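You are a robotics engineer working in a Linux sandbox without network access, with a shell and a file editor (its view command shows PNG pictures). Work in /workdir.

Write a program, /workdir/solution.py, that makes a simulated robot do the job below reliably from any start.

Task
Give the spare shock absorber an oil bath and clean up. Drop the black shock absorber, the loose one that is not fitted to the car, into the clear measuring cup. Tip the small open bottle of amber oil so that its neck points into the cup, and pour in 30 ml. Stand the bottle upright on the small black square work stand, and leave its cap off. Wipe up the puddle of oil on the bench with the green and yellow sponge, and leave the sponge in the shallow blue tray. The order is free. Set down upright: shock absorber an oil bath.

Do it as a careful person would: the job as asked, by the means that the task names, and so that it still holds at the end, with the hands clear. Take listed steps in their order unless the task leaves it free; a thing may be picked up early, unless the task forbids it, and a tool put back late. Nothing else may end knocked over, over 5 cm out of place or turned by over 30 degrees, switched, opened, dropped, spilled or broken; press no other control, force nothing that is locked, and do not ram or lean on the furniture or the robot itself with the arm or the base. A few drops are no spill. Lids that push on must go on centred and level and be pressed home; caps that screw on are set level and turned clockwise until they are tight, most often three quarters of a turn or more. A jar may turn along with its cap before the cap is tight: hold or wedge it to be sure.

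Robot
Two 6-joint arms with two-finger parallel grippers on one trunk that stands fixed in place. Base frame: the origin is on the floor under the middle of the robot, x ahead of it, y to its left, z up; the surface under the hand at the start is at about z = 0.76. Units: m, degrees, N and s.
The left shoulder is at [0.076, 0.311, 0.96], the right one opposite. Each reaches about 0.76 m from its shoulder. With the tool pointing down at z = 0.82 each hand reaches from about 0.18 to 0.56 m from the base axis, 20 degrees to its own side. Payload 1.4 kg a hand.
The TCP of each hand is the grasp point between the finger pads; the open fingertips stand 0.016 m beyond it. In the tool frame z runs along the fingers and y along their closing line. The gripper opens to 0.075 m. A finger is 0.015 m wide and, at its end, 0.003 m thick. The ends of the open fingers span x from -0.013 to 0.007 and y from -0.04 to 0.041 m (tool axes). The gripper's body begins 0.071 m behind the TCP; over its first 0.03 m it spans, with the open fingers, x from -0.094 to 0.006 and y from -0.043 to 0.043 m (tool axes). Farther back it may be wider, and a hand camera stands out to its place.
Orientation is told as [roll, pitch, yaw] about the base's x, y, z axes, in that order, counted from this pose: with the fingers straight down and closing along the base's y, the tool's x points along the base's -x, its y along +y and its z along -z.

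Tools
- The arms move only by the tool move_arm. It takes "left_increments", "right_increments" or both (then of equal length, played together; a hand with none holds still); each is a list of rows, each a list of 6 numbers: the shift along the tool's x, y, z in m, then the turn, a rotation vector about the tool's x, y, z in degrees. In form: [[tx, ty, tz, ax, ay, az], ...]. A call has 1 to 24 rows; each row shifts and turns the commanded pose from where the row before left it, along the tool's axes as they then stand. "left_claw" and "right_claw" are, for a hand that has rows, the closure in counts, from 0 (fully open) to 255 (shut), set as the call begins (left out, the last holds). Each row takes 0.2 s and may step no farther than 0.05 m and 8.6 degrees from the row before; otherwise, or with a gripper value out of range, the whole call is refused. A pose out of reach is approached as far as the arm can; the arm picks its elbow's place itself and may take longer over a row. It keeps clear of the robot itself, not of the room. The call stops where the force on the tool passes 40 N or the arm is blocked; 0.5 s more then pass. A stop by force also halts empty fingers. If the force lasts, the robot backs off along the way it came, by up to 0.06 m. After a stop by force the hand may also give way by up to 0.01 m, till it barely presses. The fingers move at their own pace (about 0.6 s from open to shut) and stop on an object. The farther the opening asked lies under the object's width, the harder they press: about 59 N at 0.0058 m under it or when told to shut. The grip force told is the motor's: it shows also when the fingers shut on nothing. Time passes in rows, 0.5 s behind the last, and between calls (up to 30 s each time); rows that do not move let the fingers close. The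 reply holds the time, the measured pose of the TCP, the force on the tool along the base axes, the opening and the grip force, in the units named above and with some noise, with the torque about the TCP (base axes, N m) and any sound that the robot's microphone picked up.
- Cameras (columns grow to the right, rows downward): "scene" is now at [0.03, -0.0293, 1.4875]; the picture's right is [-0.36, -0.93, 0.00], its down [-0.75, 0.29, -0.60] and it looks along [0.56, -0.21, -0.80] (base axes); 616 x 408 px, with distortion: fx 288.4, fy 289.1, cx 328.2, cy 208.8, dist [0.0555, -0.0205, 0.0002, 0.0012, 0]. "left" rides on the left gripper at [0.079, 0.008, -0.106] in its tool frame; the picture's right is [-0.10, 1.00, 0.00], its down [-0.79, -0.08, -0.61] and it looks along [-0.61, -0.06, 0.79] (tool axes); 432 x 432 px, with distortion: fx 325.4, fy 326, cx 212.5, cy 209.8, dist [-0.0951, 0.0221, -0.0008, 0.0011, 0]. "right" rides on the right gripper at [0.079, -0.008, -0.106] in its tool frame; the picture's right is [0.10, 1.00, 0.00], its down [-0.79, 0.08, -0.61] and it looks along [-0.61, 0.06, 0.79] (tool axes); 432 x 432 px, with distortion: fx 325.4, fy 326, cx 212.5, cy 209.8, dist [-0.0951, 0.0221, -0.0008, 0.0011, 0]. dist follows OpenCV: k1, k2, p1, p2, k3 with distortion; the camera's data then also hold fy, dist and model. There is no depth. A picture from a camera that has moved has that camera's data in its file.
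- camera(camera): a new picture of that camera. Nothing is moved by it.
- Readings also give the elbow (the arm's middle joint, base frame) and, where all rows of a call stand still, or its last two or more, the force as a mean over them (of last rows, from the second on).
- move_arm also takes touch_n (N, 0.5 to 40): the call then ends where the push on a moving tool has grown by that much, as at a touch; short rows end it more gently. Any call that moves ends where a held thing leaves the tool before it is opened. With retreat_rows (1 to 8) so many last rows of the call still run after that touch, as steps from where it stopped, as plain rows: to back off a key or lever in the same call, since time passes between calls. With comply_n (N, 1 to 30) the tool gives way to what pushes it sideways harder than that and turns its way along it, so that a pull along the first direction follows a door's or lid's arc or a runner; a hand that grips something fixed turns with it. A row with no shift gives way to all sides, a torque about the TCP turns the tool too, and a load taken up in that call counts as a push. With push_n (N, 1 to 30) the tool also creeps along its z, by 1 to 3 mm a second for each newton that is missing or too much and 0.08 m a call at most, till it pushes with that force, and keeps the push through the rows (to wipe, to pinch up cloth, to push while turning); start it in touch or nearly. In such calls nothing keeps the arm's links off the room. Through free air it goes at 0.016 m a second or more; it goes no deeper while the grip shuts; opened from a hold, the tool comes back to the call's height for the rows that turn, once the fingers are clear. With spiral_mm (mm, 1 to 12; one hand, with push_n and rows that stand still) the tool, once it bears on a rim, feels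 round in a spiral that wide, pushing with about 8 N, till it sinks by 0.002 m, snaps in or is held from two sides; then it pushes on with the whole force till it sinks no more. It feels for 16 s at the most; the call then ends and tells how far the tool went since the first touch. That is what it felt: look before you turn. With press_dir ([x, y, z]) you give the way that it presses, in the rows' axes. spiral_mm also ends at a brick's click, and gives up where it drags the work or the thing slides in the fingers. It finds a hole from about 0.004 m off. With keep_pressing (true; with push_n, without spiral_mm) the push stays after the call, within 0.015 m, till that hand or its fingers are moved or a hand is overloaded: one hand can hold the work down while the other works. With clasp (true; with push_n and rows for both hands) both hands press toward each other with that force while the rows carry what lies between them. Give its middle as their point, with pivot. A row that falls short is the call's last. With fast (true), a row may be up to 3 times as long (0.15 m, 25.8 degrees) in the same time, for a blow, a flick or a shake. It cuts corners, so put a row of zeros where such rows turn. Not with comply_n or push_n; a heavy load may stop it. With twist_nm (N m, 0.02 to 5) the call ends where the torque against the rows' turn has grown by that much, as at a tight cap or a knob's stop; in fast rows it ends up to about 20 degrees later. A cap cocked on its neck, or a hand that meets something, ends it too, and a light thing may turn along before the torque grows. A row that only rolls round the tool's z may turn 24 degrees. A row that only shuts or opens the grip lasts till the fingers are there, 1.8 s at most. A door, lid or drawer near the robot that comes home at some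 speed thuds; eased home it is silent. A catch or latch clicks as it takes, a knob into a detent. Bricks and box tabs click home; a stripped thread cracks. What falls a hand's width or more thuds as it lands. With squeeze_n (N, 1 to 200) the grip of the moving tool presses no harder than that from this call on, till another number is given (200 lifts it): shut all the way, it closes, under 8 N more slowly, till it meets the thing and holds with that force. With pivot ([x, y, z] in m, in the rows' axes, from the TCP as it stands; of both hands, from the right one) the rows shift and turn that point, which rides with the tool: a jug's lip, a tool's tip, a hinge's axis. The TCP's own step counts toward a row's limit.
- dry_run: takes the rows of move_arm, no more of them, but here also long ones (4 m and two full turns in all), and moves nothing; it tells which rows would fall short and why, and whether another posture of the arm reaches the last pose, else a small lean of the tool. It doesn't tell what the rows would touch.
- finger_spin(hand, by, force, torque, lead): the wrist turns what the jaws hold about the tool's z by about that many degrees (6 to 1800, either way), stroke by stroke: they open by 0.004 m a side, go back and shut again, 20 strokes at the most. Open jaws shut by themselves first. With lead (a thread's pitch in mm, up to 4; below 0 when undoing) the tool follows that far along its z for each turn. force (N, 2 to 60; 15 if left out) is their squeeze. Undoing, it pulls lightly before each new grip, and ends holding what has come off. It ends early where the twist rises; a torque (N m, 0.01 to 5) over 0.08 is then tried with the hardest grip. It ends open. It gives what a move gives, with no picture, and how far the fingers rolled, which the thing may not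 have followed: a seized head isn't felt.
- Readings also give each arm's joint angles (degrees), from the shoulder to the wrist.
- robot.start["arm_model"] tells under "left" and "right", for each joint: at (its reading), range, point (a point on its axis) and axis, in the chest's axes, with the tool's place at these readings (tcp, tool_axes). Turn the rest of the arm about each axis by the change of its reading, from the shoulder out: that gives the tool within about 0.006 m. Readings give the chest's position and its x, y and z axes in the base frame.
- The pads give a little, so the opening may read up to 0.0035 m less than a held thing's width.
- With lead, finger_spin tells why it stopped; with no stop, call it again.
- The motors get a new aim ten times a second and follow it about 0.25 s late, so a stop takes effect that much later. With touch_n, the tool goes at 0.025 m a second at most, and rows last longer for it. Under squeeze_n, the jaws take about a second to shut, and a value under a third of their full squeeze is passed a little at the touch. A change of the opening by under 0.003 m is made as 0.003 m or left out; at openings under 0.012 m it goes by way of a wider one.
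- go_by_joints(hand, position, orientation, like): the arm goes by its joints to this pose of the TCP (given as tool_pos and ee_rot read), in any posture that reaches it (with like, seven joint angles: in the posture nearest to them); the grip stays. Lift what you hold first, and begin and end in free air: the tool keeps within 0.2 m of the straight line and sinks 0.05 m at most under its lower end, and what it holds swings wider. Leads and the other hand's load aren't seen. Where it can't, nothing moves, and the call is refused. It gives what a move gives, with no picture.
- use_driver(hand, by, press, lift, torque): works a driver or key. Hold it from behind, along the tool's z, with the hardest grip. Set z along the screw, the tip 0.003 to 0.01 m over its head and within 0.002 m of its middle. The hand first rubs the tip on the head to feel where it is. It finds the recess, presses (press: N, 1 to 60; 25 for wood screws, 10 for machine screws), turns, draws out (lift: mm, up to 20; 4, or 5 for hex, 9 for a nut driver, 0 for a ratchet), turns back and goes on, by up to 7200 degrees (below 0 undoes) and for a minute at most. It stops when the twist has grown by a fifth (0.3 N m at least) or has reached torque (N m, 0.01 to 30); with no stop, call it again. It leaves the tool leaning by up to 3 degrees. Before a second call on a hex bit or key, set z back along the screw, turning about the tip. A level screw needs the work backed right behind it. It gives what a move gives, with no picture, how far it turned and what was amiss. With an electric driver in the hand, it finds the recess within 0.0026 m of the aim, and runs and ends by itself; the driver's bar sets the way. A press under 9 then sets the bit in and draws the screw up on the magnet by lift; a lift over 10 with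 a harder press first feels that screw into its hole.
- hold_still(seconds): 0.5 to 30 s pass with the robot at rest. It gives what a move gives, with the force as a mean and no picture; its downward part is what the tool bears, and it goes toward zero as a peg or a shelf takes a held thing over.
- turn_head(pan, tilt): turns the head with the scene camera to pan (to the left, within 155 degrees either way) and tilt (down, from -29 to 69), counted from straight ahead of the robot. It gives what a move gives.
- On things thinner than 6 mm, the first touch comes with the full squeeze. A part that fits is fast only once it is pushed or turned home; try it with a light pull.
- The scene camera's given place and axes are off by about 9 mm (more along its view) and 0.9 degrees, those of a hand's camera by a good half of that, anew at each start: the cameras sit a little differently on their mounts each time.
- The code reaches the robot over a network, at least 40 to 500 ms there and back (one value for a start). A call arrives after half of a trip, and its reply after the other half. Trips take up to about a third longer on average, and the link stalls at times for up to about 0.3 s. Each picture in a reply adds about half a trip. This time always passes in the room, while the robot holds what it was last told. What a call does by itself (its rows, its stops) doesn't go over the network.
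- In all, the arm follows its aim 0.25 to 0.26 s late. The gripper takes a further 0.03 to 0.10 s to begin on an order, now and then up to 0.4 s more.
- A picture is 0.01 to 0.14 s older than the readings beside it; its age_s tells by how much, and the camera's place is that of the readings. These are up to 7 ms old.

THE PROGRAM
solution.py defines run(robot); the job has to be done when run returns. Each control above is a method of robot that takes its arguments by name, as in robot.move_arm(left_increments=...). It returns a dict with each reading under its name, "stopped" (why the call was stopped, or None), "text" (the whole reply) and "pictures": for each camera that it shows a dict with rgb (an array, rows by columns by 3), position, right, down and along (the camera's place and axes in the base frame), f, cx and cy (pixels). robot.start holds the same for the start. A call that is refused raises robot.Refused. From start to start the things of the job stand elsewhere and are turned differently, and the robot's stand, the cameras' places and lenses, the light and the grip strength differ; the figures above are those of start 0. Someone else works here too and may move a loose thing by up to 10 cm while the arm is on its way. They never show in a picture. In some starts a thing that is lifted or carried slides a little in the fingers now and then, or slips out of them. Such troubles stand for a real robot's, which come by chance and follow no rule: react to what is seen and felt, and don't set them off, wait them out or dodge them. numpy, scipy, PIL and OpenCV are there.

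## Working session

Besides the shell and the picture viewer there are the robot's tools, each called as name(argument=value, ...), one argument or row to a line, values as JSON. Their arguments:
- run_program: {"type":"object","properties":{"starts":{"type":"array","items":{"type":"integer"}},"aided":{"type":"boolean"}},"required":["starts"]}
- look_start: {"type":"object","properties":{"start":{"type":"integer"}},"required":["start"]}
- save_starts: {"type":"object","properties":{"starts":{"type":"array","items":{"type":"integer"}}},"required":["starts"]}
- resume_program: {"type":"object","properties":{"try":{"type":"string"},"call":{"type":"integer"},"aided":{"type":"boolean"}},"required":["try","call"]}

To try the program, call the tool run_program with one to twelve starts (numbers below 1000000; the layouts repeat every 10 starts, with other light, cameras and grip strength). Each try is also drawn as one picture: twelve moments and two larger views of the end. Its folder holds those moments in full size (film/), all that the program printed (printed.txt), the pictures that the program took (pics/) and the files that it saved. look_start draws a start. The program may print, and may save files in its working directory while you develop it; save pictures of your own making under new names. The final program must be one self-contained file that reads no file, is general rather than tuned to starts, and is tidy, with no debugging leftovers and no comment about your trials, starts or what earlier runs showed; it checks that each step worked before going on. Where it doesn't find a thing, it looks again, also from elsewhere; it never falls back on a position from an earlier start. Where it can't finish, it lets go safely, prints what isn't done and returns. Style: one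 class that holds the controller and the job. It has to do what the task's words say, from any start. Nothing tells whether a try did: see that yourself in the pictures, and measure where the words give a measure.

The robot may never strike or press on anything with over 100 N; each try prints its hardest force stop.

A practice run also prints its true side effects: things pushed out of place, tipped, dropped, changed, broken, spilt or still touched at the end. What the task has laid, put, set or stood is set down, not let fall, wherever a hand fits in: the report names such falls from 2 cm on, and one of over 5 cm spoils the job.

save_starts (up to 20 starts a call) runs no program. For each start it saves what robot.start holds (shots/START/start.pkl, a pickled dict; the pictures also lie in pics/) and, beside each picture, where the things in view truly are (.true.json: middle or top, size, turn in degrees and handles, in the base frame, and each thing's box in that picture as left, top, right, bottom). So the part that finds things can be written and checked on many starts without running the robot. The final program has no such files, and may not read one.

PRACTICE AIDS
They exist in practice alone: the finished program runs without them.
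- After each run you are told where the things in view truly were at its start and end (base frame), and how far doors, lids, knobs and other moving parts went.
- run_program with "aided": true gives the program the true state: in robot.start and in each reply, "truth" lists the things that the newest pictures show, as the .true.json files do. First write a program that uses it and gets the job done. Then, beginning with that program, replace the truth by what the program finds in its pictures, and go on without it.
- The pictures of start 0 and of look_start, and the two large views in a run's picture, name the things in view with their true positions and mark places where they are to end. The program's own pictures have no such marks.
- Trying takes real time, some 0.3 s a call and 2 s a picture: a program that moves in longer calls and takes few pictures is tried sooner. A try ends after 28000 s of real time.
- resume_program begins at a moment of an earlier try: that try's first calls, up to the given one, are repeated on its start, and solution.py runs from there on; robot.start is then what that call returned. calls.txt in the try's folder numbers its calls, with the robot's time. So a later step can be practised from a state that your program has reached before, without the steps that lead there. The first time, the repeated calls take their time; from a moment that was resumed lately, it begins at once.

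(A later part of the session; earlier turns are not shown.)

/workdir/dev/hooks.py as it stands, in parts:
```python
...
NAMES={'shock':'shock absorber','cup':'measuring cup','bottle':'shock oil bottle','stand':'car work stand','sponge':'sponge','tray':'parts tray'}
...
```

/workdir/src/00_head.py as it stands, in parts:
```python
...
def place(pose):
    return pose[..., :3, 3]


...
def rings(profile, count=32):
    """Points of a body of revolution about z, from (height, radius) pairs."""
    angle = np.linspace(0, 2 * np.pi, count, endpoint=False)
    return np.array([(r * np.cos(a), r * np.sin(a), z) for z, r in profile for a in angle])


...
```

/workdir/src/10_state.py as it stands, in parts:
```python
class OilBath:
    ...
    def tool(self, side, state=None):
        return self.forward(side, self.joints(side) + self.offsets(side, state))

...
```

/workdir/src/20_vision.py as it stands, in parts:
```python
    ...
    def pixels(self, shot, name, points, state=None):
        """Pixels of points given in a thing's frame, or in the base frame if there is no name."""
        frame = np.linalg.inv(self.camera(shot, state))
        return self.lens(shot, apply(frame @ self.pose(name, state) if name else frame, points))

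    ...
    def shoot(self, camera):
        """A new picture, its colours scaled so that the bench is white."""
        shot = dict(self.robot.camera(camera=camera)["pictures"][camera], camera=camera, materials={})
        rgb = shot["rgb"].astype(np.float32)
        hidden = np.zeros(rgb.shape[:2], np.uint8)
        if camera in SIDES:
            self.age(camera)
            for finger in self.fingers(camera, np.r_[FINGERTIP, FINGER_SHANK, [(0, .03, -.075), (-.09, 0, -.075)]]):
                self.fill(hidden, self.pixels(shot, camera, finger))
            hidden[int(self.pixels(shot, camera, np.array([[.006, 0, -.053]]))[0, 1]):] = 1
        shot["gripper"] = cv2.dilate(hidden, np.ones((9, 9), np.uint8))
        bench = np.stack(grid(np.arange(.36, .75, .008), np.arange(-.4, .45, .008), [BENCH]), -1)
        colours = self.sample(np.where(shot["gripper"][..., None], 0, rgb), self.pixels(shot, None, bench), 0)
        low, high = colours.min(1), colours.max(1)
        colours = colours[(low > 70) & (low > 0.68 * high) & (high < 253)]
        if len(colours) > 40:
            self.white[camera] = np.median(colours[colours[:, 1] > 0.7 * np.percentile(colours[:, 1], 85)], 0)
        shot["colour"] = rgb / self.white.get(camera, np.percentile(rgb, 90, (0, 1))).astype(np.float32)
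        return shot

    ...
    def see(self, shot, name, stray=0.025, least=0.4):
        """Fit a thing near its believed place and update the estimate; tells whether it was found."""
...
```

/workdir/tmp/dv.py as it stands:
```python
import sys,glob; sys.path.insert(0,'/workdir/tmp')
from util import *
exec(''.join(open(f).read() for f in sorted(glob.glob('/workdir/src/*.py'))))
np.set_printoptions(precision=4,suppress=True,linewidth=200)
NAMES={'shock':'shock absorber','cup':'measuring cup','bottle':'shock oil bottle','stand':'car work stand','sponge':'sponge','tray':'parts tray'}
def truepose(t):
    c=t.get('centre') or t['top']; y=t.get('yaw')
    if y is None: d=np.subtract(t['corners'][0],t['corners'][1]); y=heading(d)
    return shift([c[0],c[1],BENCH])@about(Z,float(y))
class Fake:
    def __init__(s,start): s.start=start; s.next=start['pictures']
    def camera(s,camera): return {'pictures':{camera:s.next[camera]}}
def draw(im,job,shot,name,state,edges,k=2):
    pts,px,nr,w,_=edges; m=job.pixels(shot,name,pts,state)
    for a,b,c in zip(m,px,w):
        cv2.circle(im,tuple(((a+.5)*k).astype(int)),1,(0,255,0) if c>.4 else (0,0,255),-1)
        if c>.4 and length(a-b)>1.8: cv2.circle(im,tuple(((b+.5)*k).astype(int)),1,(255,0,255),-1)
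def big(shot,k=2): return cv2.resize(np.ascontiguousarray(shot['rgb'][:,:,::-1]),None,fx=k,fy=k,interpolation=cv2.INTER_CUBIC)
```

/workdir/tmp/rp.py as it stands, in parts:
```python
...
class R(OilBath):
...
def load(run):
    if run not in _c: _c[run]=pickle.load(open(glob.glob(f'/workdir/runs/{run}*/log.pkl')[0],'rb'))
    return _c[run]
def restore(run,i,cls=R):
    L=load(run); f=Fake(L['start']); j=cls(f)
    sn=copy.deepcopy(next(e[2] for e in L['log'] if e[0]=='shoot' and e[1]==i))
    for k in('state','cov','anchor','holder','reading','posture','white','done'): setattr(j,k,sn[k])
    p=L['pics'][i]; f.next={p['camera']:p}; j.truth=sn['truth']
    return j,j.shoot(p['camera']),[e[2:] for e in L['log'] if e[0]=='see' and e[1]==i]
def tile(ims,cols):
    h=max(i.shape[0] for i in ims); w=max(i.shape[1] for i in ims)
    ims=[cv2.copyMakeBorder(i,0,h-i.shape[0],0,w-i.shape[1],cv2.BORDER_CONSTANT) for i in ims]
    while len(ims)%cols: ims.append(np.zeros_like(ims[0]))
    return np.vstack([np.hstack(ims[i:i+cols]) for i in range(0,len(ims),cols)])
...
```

View /workdir/tmp/a.png

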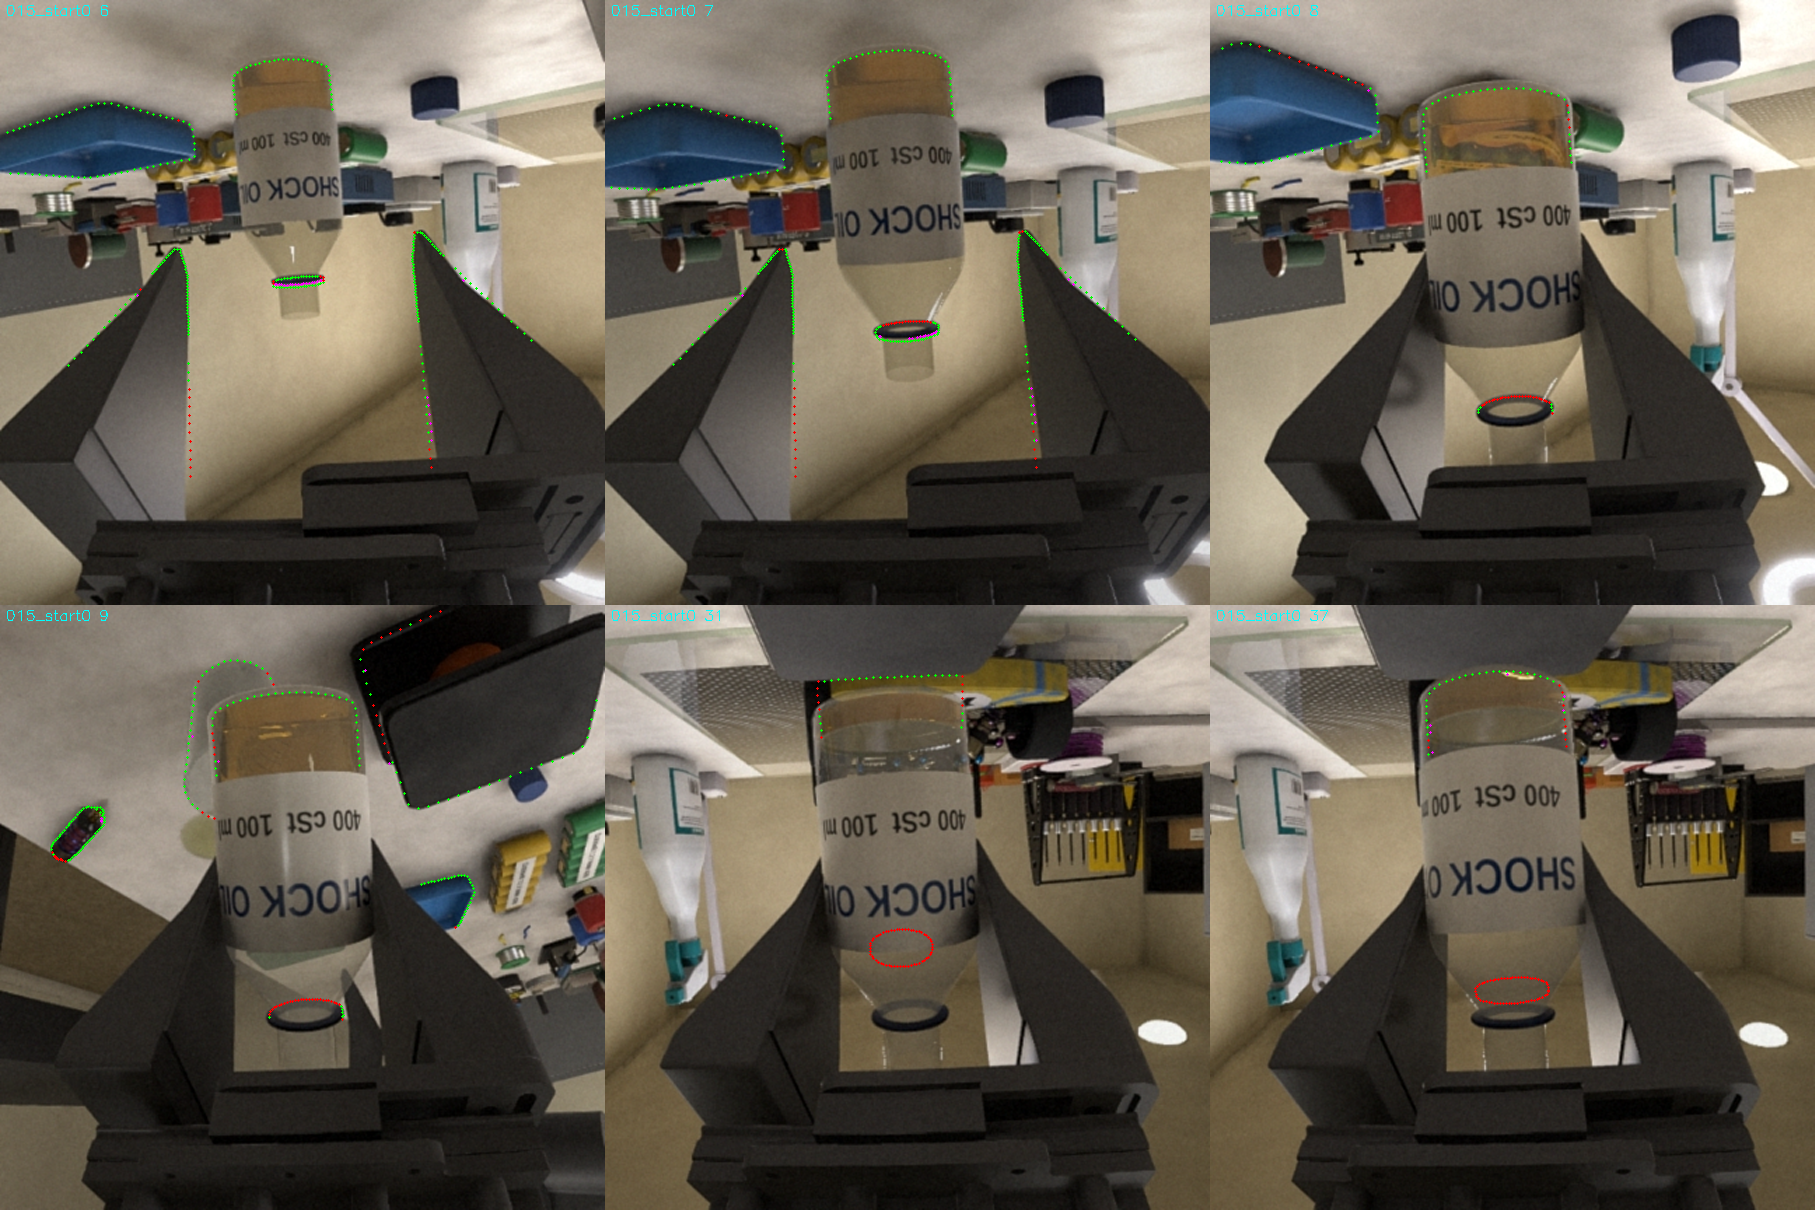

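```bash
cd /workdir && python tmp/rp.py 015_start0:52,53,54,58,59,60+015_start1:26,27,34 - 1.4 | grep -v None
```

```text
015_start0 52 right True [0.93 0.07]
015_start0 52 tray True [0.96 0.32]
015_start0 52 sponge True [0.88 0.52]
015_start0 53 tray True [0.9  0.32]
015_start0 53 sponge True [0.55 0.23]
015_start0 54 sponge True [0.5 0.1]
015_start0 54 stand True [0.7  0.86]
015_start0 54 shock False [0.51 0.1 ]
015_start0 58 tray True [0.85 0.67]
015_start0 58 sponge True [0.53 0.11]
015_start0 58 stand False [0.6  0.26]
015_start0 58 shock True [0.78 0.02]
015_start0 59 tray True [0.72 0.26]
015_start0 59 sponge True [0.5  0.16]
015_start0 59 shock True [0.67 0.02]
015_start0 60 right True [0.89 0.06]
015_start0 60 tray False [0.52 0.09]
015_start0 60 sponge True [0.53 0.87]
015_start0 60 stand True [0.8  0.35]
015_start0 60 shock True [0.71 0.1 ]
015_start0 60 cup True [0.94 0.01]
015_start1 26 right True [0.78 0.14]
015_start1 26 tray True [0.86 0.17]
015_start1 26 sponge True [0.52 0.36]
015_start1 26 stand False [0.61 0.84]
015_start1 26 bottle True [0.8  0.17]
015_start1 27 tray True [0.85 0.75]
015_start1 27 sponge False [0.35 0.41]
```

View /workdir/tmp/a.png

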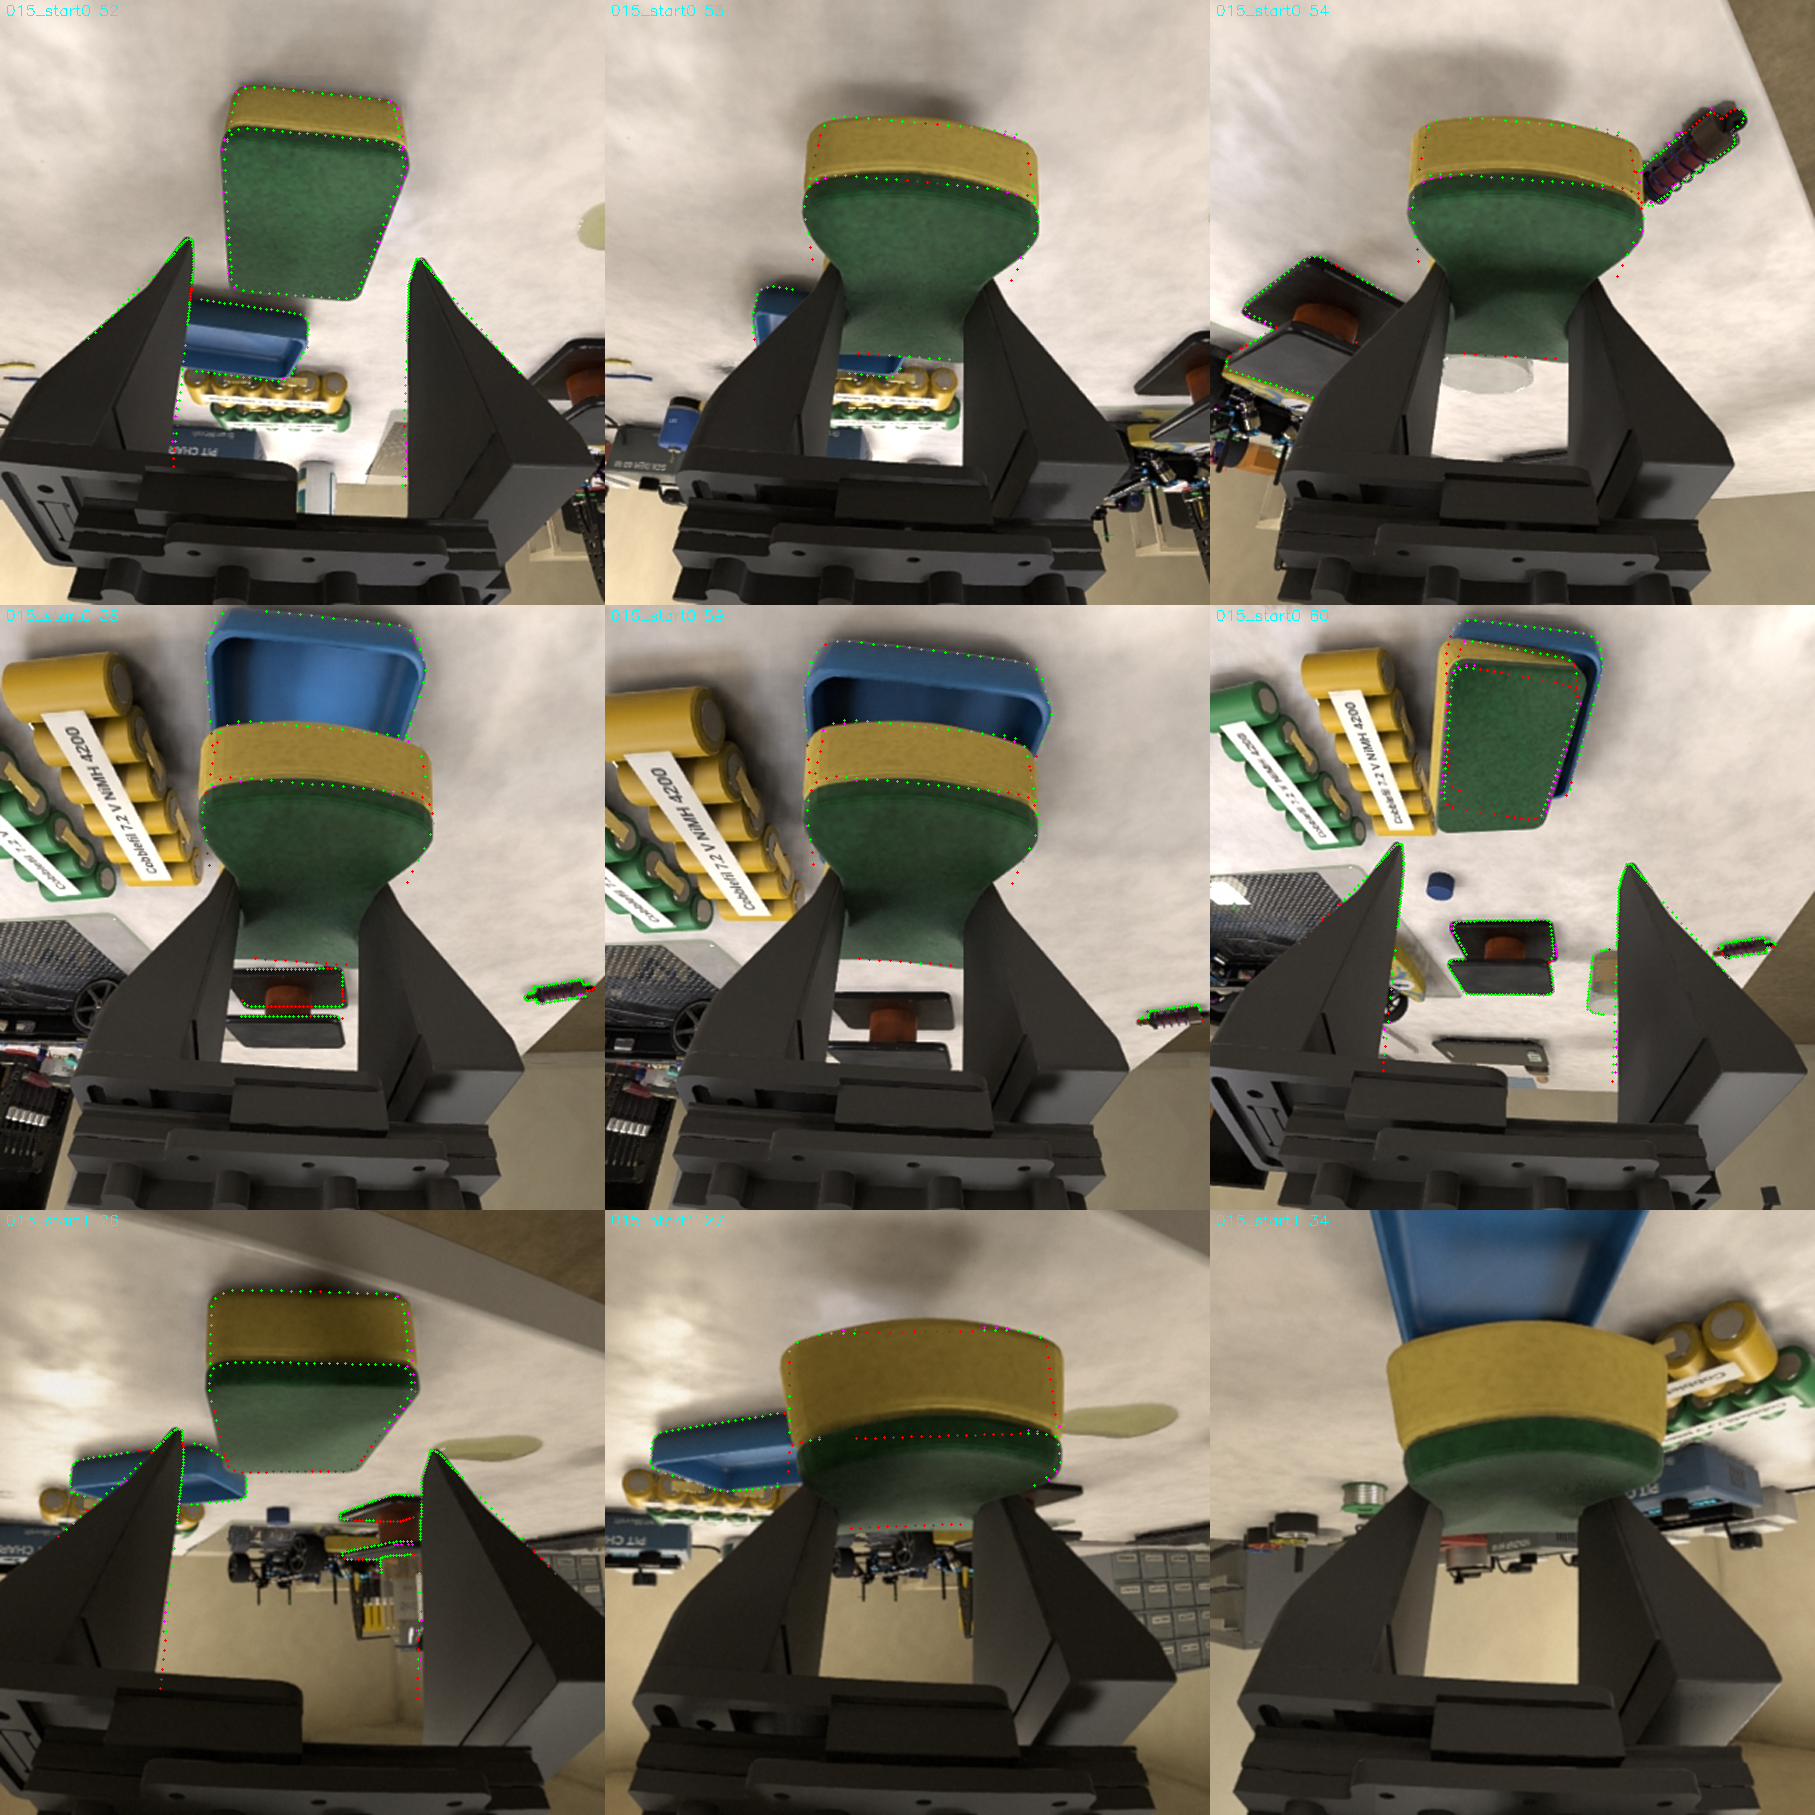

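```bash
cd /workdir && cat > tmp/seq.py <<'EOF'
"""python tmp/seq.py RUN t0 t1 names"""
from rp import *
L=load(sys.argv[1]); t0,t1=float(sys.argv[2]),float(sys.argv[3]); names=sys.argv[4].split(',')
j=R(Fake(L['start']))
for e in L['log']:
    if e[0]=='shoot': j.state=e[2]['state']
    if e[0]=='sent' and t0<=e[3]['t']<=t1:
        side=e[1]; r=j.reading=e[3]; T=j.tool(side); o=''
        for n in names:
            t=e[5].get(NAMES.get(n,n))
            if t: o+=f" {n} {t.get('centre')} {t.get('yaw','')} {t.get('tilt','')}"
        print(r['t'],side[0],len(e[2]),place(T),'z',np.round(T[:3,2],2),'op',r[side+'_opening'],r[side+'_grip_force'],r[side+'_contact_force'],'zmin %.3f'%place(e[2])[:,2].min(),o)
EOF
cd tmp; python seq.py 015_start0 342 368 sponge,tray; python seq.py 015_start1 157 200 "sponge,motor wire"; python - <<'EOF'
from rp import *
L=load('015_start1')
for e in L['log']:
    if e[0]=='sent' and 172<e[3]['t']<187: print(np.c_[place(e[2]),e[2][:,:3,2]][::3])
EOF
```

```text
347.1 r 17 [ 0.5695 -0.1895  0.8466] z [ 0.08  0.32 -0.94] op 0.0407 6.3 [-2.8, -0.8, 0.0] zmin 0.843  sponge [0.563, -0.184, 0.833]   tray [0.564, -0.188, 0.77] 76.0 0
349.2 r 5 [ 0.5715 -0.1907  0.8183] z [ 0.08  0.32 -0.94] op 0.0407 6.5 [1.5, 0.8, 1.3] zmin 0.813  sponge [0.565, -0.184, 0.805]   tray [0.564, -0.188, 0.77] 76.0 0
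350.3 r 2 [ 0.5704 -0.1887  0.8164] z [ 0.08  0.32 -0.94] op 0.0407 6.5 [0.4, 0.1, -1.1] zmin 0.823  sponge [0.564, -0.184, 0.803]   tray [0.564, -0.188, 0.77] 76.0 0
351.5 r 2 [ 0.5694 -0.1888  0.82  ] z [ 0.07  0.33 -0.94] op 0.0407 6.3 [8.5, 1.3, -1.6] zmin 0.829  sponge [0.562, -0.183, 0.806]   tray [0.564, -0.188, 0.77] 76.0 0
352.6 r 2 [ 0.5722 -0.1904  0.8215] z [ 0.09  0.32 -0.94] op 0.0407 6.1 [-3.2, -0.1, -1.4] zmin 0.829  sponge [0.566, -0.184, 0.808]   tray [0.564, -0.188, 0.77] 76.0 0
353.7 r 2 [ 0.5718 -0.1899  0.8209] z [ 0.09  0.33 -0.94] op 0.0407 6.0 [2.5, 0.4, -0.2] zmin 0.817  sponge [0.565, -0.183, 0.808]   tray [0.564, -0.188, 0.77] 76.0 0
356.2 r 7 [ 0.5699 -0.1922  0.7975] z [ 0.08  0.32 -0.94] op 0.0407 6.5 [-0.5, 0.2, 2.5] zmin 0.786  sponge [0.565, -0.185, 0.787]   tray [0.565, -0.186, 0.77] 76.0 0
357.7 r 4 [ 0.5693 -0.1902  0.7963] z [ 0.08  0.32 -0.94] op 0.0409 7.2 [-3.2, -1.1, 0.7] zmin 0.788  sponge [0.565, -0.185, 0.786]   tray [0.565, -0.186, 0.77] 76.0 0
358.8 r 1 [ 0.5692 -0.1902  0.7963] z [ 0.08  0.32 -0.94] op 0.068 0.0 [-2.8, -1.0, 0.9] zmin 0.791  sponge [0.565, -0.186, 0.787]   tray [0.565, -0.186, 0.77] 76.0 0
361.6 r 11 [ 0.5599 -0.2252  0.9064] z [ 0.09  0.32 -0.94] op 0.068 0.0 [0.7, 0.5, -2.0] zmin 0.816  sponge [0.575, -0.19, 0.794]   tray [0.567, -0.188, 0.77] 76.0 0
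362.7 r 1 [ 0.5607 -0.2255  0.91  ] z [ 0.1   0.33 -0.94] op 0.0748 0.1 [5.5, 0.4, 0.1] zmin 0.918  sponge [0.575, -0.19, 0.794]   tray [0.567, -0.188, 0.77] 76.0 0
367.1 r 16 [ 0.2573 -0.5072  1.0308] z [ 0.04 -0.03 -1.  ] op 0.0748 0.1 [3.2, -1.8, 1.8] zmin 0.922  sponge [0.575, -0.19, 0.794]   tray [0.567, -0.188, 0.77] 76.0 0
157.5 r 8 [ 0.393  -0.0828  0.8173] z [ 0.58  0.27 -0.77] op 0.0749 0.2 [-3.4, -1.4, 1.0] zmin 0.822  sponge [0.434, -0.069, 0.776]   motor wire [0.736, -0.362, 0.762] -90.0 0
160.0 r 7 [ 0.421  -0.0676  0.7825] z [ 0.58  0.27 -0.77] op 0.0749 0.0 [-2.7, -1.5, 1.7] zmin 0.783  sponge [0.434, -0.069, 0.776]   motor wire [0.736, -0.362, 0.762] -90.0 0
161.1 r 2 [ 0.4245 -0.0677  0.7844] z [ 0.59  0.29 -0.76] op 0.0749 0.1 [1.7, 2.8, -2.8] zmin 0.790  sponge [0.434, -0.069, 0.776]   motor wire [0.736, -0.362, 0.762] -90.0 0
162.2 r 2 [ 0.4203 -0.0679  0.7832] z [ 0.58  0.28 -0.76] op 0.0749 0.0 [0.3, 1.5, -1.2] zmin 0.788  sponge [0.434, -0.069, 0.776]   motor wire [0.736, -0.362, 0.762] -90.0 0
163.3 r 2 [ 0.4219 -0.0685  0.7839] z [ 0.58  0.28 -0.76] op 0.0749 0.0 [-0.7, -0.6, -0.7] zmin 0.792  sponge [0.434, -0.069, 0.776]   motor wire [0.736, -0.362, 0.762] -90.0 0
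164.4 r 1 [ 0.4232 -0.0672  0.7859] z [ 0.59  0.29 -0.76] op 0.0413 6.6 [-1.2, -0.3, -0.8] zmin 0.792  sponge [0.436, -0.069, 0.777]   motor wire [0.736, -0.362, 0.762] -90.0 0
166.3 r 6 [ 0.4244 -0.0675  0.8257] z [ 0.58  0.28 -0.76] op 0.041 6.3 [-0.4, -0.3, -2.1] zmin 0.800  sponge [0.437, -0.068, 0.815]   motor wire [0.736, -0.362, 0.762] -90.0 0
171.1 r 19 [ 0.2537 -0.5008  1.0313] z [ 0.02 -0.02 -1.  ] op 0.041 6.7 [0.2, -0.5, -1.4] zmin 0.840  sponge [0.255, -0.508, 1.016]   motor wire [0.736, -0.362, 0.762] -90.0 0
177.9 r 23 [0.5094 0.0385 0.8148] z [ 0.53  0.38 -0.76] op 0.041 6.5 [0.6, -0.3, 1.7] zmin 0.809  sponge [0.524, 0.036, 0.804]   motor wire [0.736, -0.362, 0.762] -90.0 0
179.8 r 6 [0.5126 0.039  0.7864] z [ 0.53  0.39 -0.75] op 0.0413 6.9 [-1.9, -0.7, 3.1] zmin 0.776  sponge [0.525, 0.037, 0.777]   motor wire [0.736, -0.362, 0.762] -90.0 0
184.3 r 19 [0.4765 0.1093 0.7878] z [ 0.54  0.38 -0.75] op 0.041 7.0 [-3.6, -4.6, 1.6] zmin 0.772  sponge [0.492, 0.105, 0.777]   motor wire [0.736, -0.362, 0.762] -90.0 0
186.0 r 5 [0.476  0.1127 0.8355] z [ 0.54  0.38 -0.75] op 0.041 6.4 [1.9, 0.3, -2.1] zmin 0.810  sponge [0.491, 0.11, 0.822]   motor wire [0.736, -0.362, 0.762] -90.0 0
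191.8 r 24 [ 0.2484 -0.4982  1.0316] z [ 0.02 -0.02 -1.  ] op 0.041 6.8 [-0.3, 1.3, -0.7] zmin 0.853  sponge [0.251, -0.506, 1.016]   motor wire [0.736, -0.362, 0.762] -90.0 0
192.7 r 1 [ 0.2483 -0.4981  1.0316] z [ 0.02 -0.02 -1.  ] op 0.041 6.6 [2.4, -0.4, 1.6] zmin 1.037  sponge [0.251, -0.505, 1.016]   motor wire [0.736, -0.362, 0.762] -90.0 0
198.7 r 18 [ 0.6954 -0.3802  0.818 ] z [ 0.66  0.07 -0.75] op 0.041 7.0 [-6.0, 0.3, 0.8] zmin 0.815  sponge [0.707, -0.391, 0.808]   motor wire [0.736, -0.362, 0.762] -90.0 0
[[ 0.2776 -0.504   1.0233  0.0231 -0.0609 -0.9979]
 [ 0.3512 -0.4801  0.9947  0.1123 -0.0978 -0.9889]
 [ 0.4299 -0.4269  0.961   0.2271 -0.1021 -0.9685]
 [ 0.5001 -0.3384  0.9232  0.3537 -0.0561 -0.9337]
 [ 0.5424 -0.2271  0.8863  0.4603  0.0393 -0.8869]
 [ 0.5516 -0.1181  0.8551  0.5249  0.1562 -0.8367]
 [ 0.5384 -0.0285  0.8312  0.5514  0.2658 -0.7908]
 [ 0.5134  0.0332  0.8095  0.546   0.3452 -0.7634]]
[[ 0.5134  0.0322  0.8031  0.5458  0.3458 -0.7632]
 [ 0.5145  0.0308  0.7813  0.5439  0.3473 -0.7639]]
[[ 0.5084  0.036   0.7723  0.5426  0.3397 -0.7683]
 [ 0.4952  0.0691  0.7783  0.5501  0.3451 -0.7604]
 [ 0.4776  0.1001  0.7784  0.5516  0.3461 -0.7589]
 [ 0.5059  0.0552  0.7898  0.5594  0.3595 -0.7469]
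 [ 0.5049  0.0533  0.7802  0.5514  0.3463 -0.759 ]
 [ 0.4863  0.086   0.7803  0.5529  0.3475 -0.7573]
 [ 0.4758  0.1043  0.7804  0.5537  0.3481 -0.7564]]
[[ 0.4826  0.1112  0.81    0.5747  0.3695 -0.7302]
 [ 0.482   0.1106  0.8497  0.5747  0.3695 -0.7302]]
```

```bash
cd /workdir
cd tmp && python - <<'EOF'
from rp import *
ims=[]
for run,i in (('015_start0',11),('015_start0',24),('015_start0',27),('015_start0',29),('015_start1',11),('015_start1',12)):
    j,sh,_=restore(run,i); c=j.pixels(sh,'cup',np.array([[0,0,.06]]))[0]
    im=cv2.getRectSubPix(np.ascontiguousarray(sh['rgb'][:,:,::-1]),(150,150),tuple(c)); ims.append(cv2.resize(im[::-1,::-1],None,fx=4,fy=4,interpolation=cv2.INTER_CUBIC))
cv2.imwrite('a.png',tile(ims,3))
EOF
```

```text
(no output)
```

View /workdir/tmp/a.png

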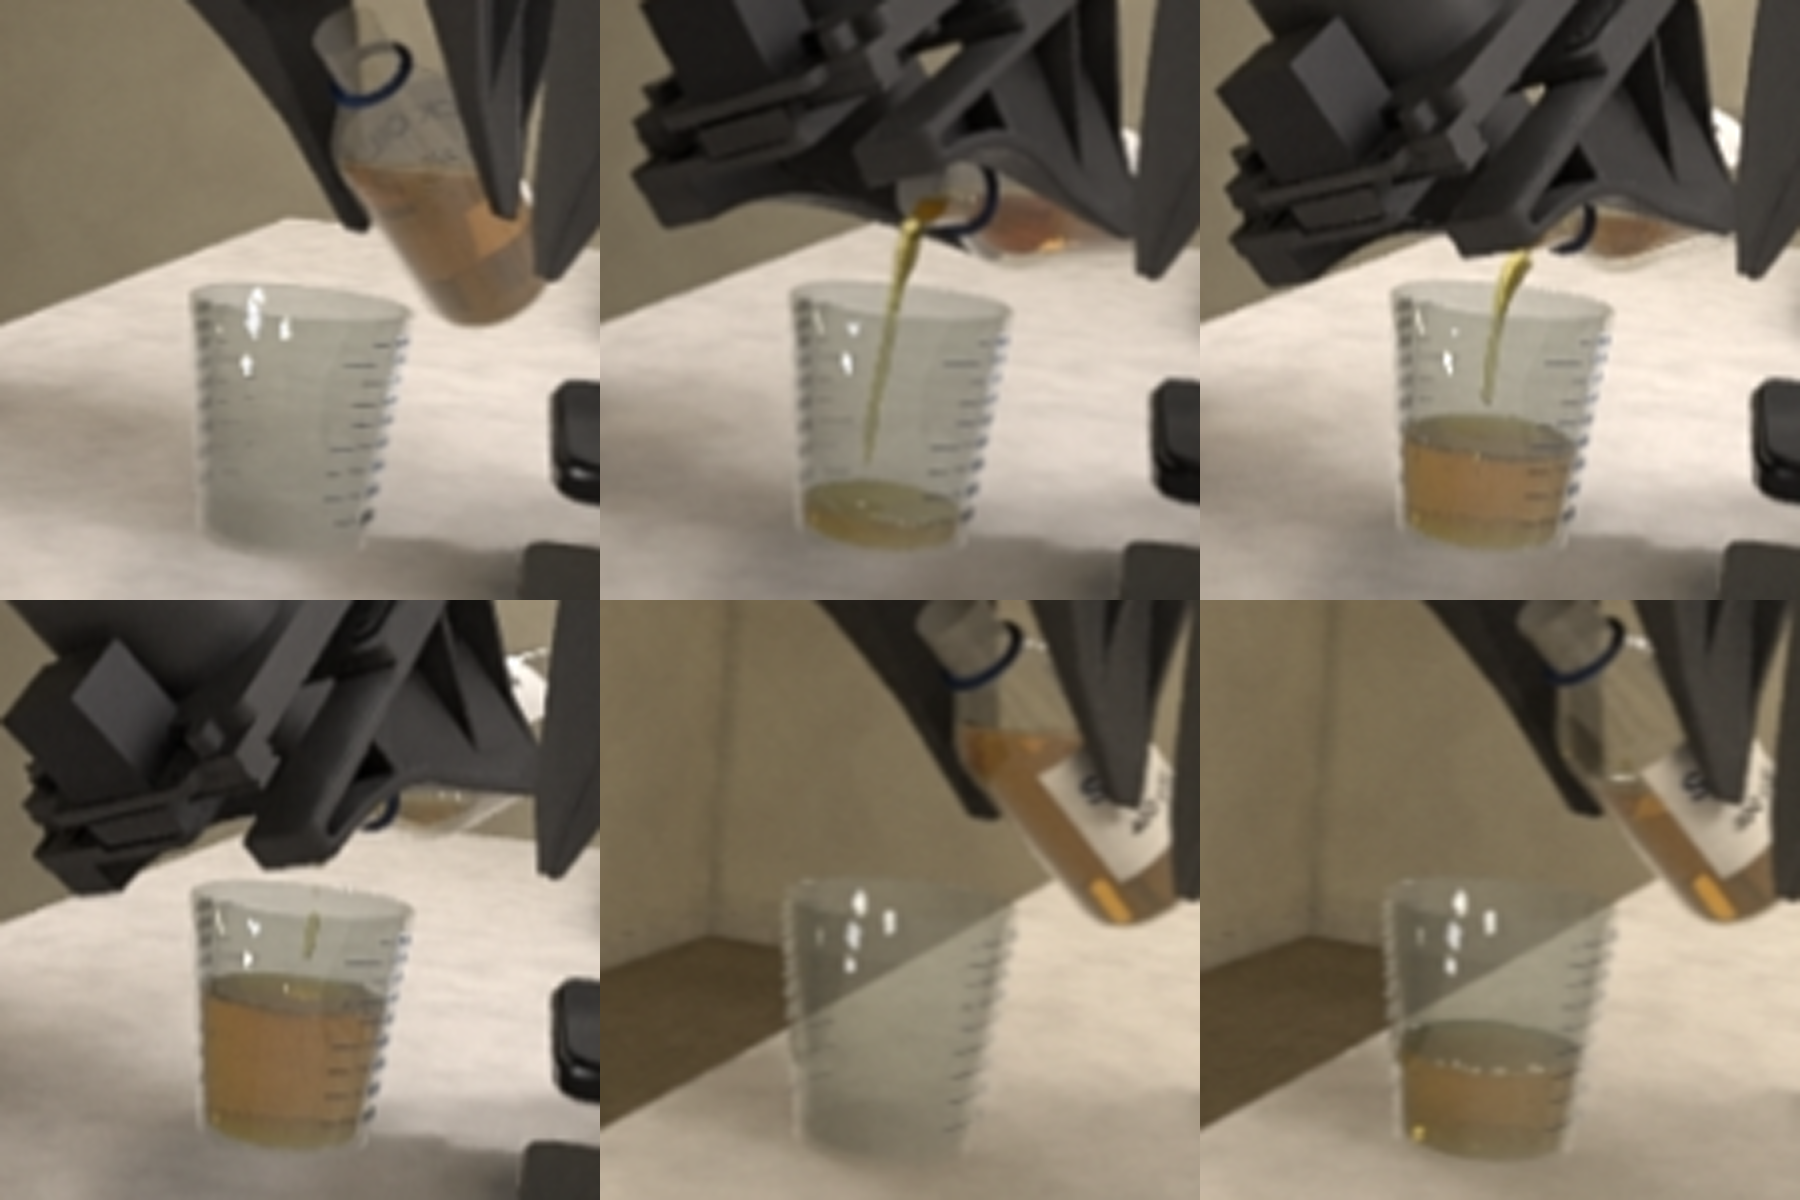

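```bash
cd /workdir && sed -i 's/np.array(\[\[.006, 0, -.053\]\])/np.array([[.006, 0, -.057]])/' src/20_vision.py && cd tmp && cat > b1.py <<'EOF'
from rp import *
ims=[]
for run,i in (('015_start0',7),('015_start1',7),('015_start1',15),('015_start0',8),('015_start1',14)):
    j,sh,sees=restore(run,i)
    for name,stray,least,ok in sees: j.see(sh,name,stray,least)
    K=3.4; im=big(sh,K)
    for z,r,c in ((0,.022,(255,0,0)),(.002,.021,(0,255,0)),(.023,.022,(255,0,0)),(.069,.022,(255,0,0)),(.091,.0115,(0,255,0)),(.093,.0115,(0,255,0)),(.108,.0085,(255,0,0))):
        for p in j.pixels(sh,'bottle',rings([(z,r)],40)): cv2.circle(im,tuple(((p+.5)*K-.5).astype(int)),1,c,-1)
    c=j.pixels(sh,'bottle',np.array([[0,0,.05]]))[0]
    ims.append(cv2.getRectSubPix(im,(460 if i!=8 and i!=14 else 500,1050),tuple(c*K)))
cv2.imwrite('a.png',tile(ims[:4],4))
EOF
python b1.py
```

```text
(no output)
```

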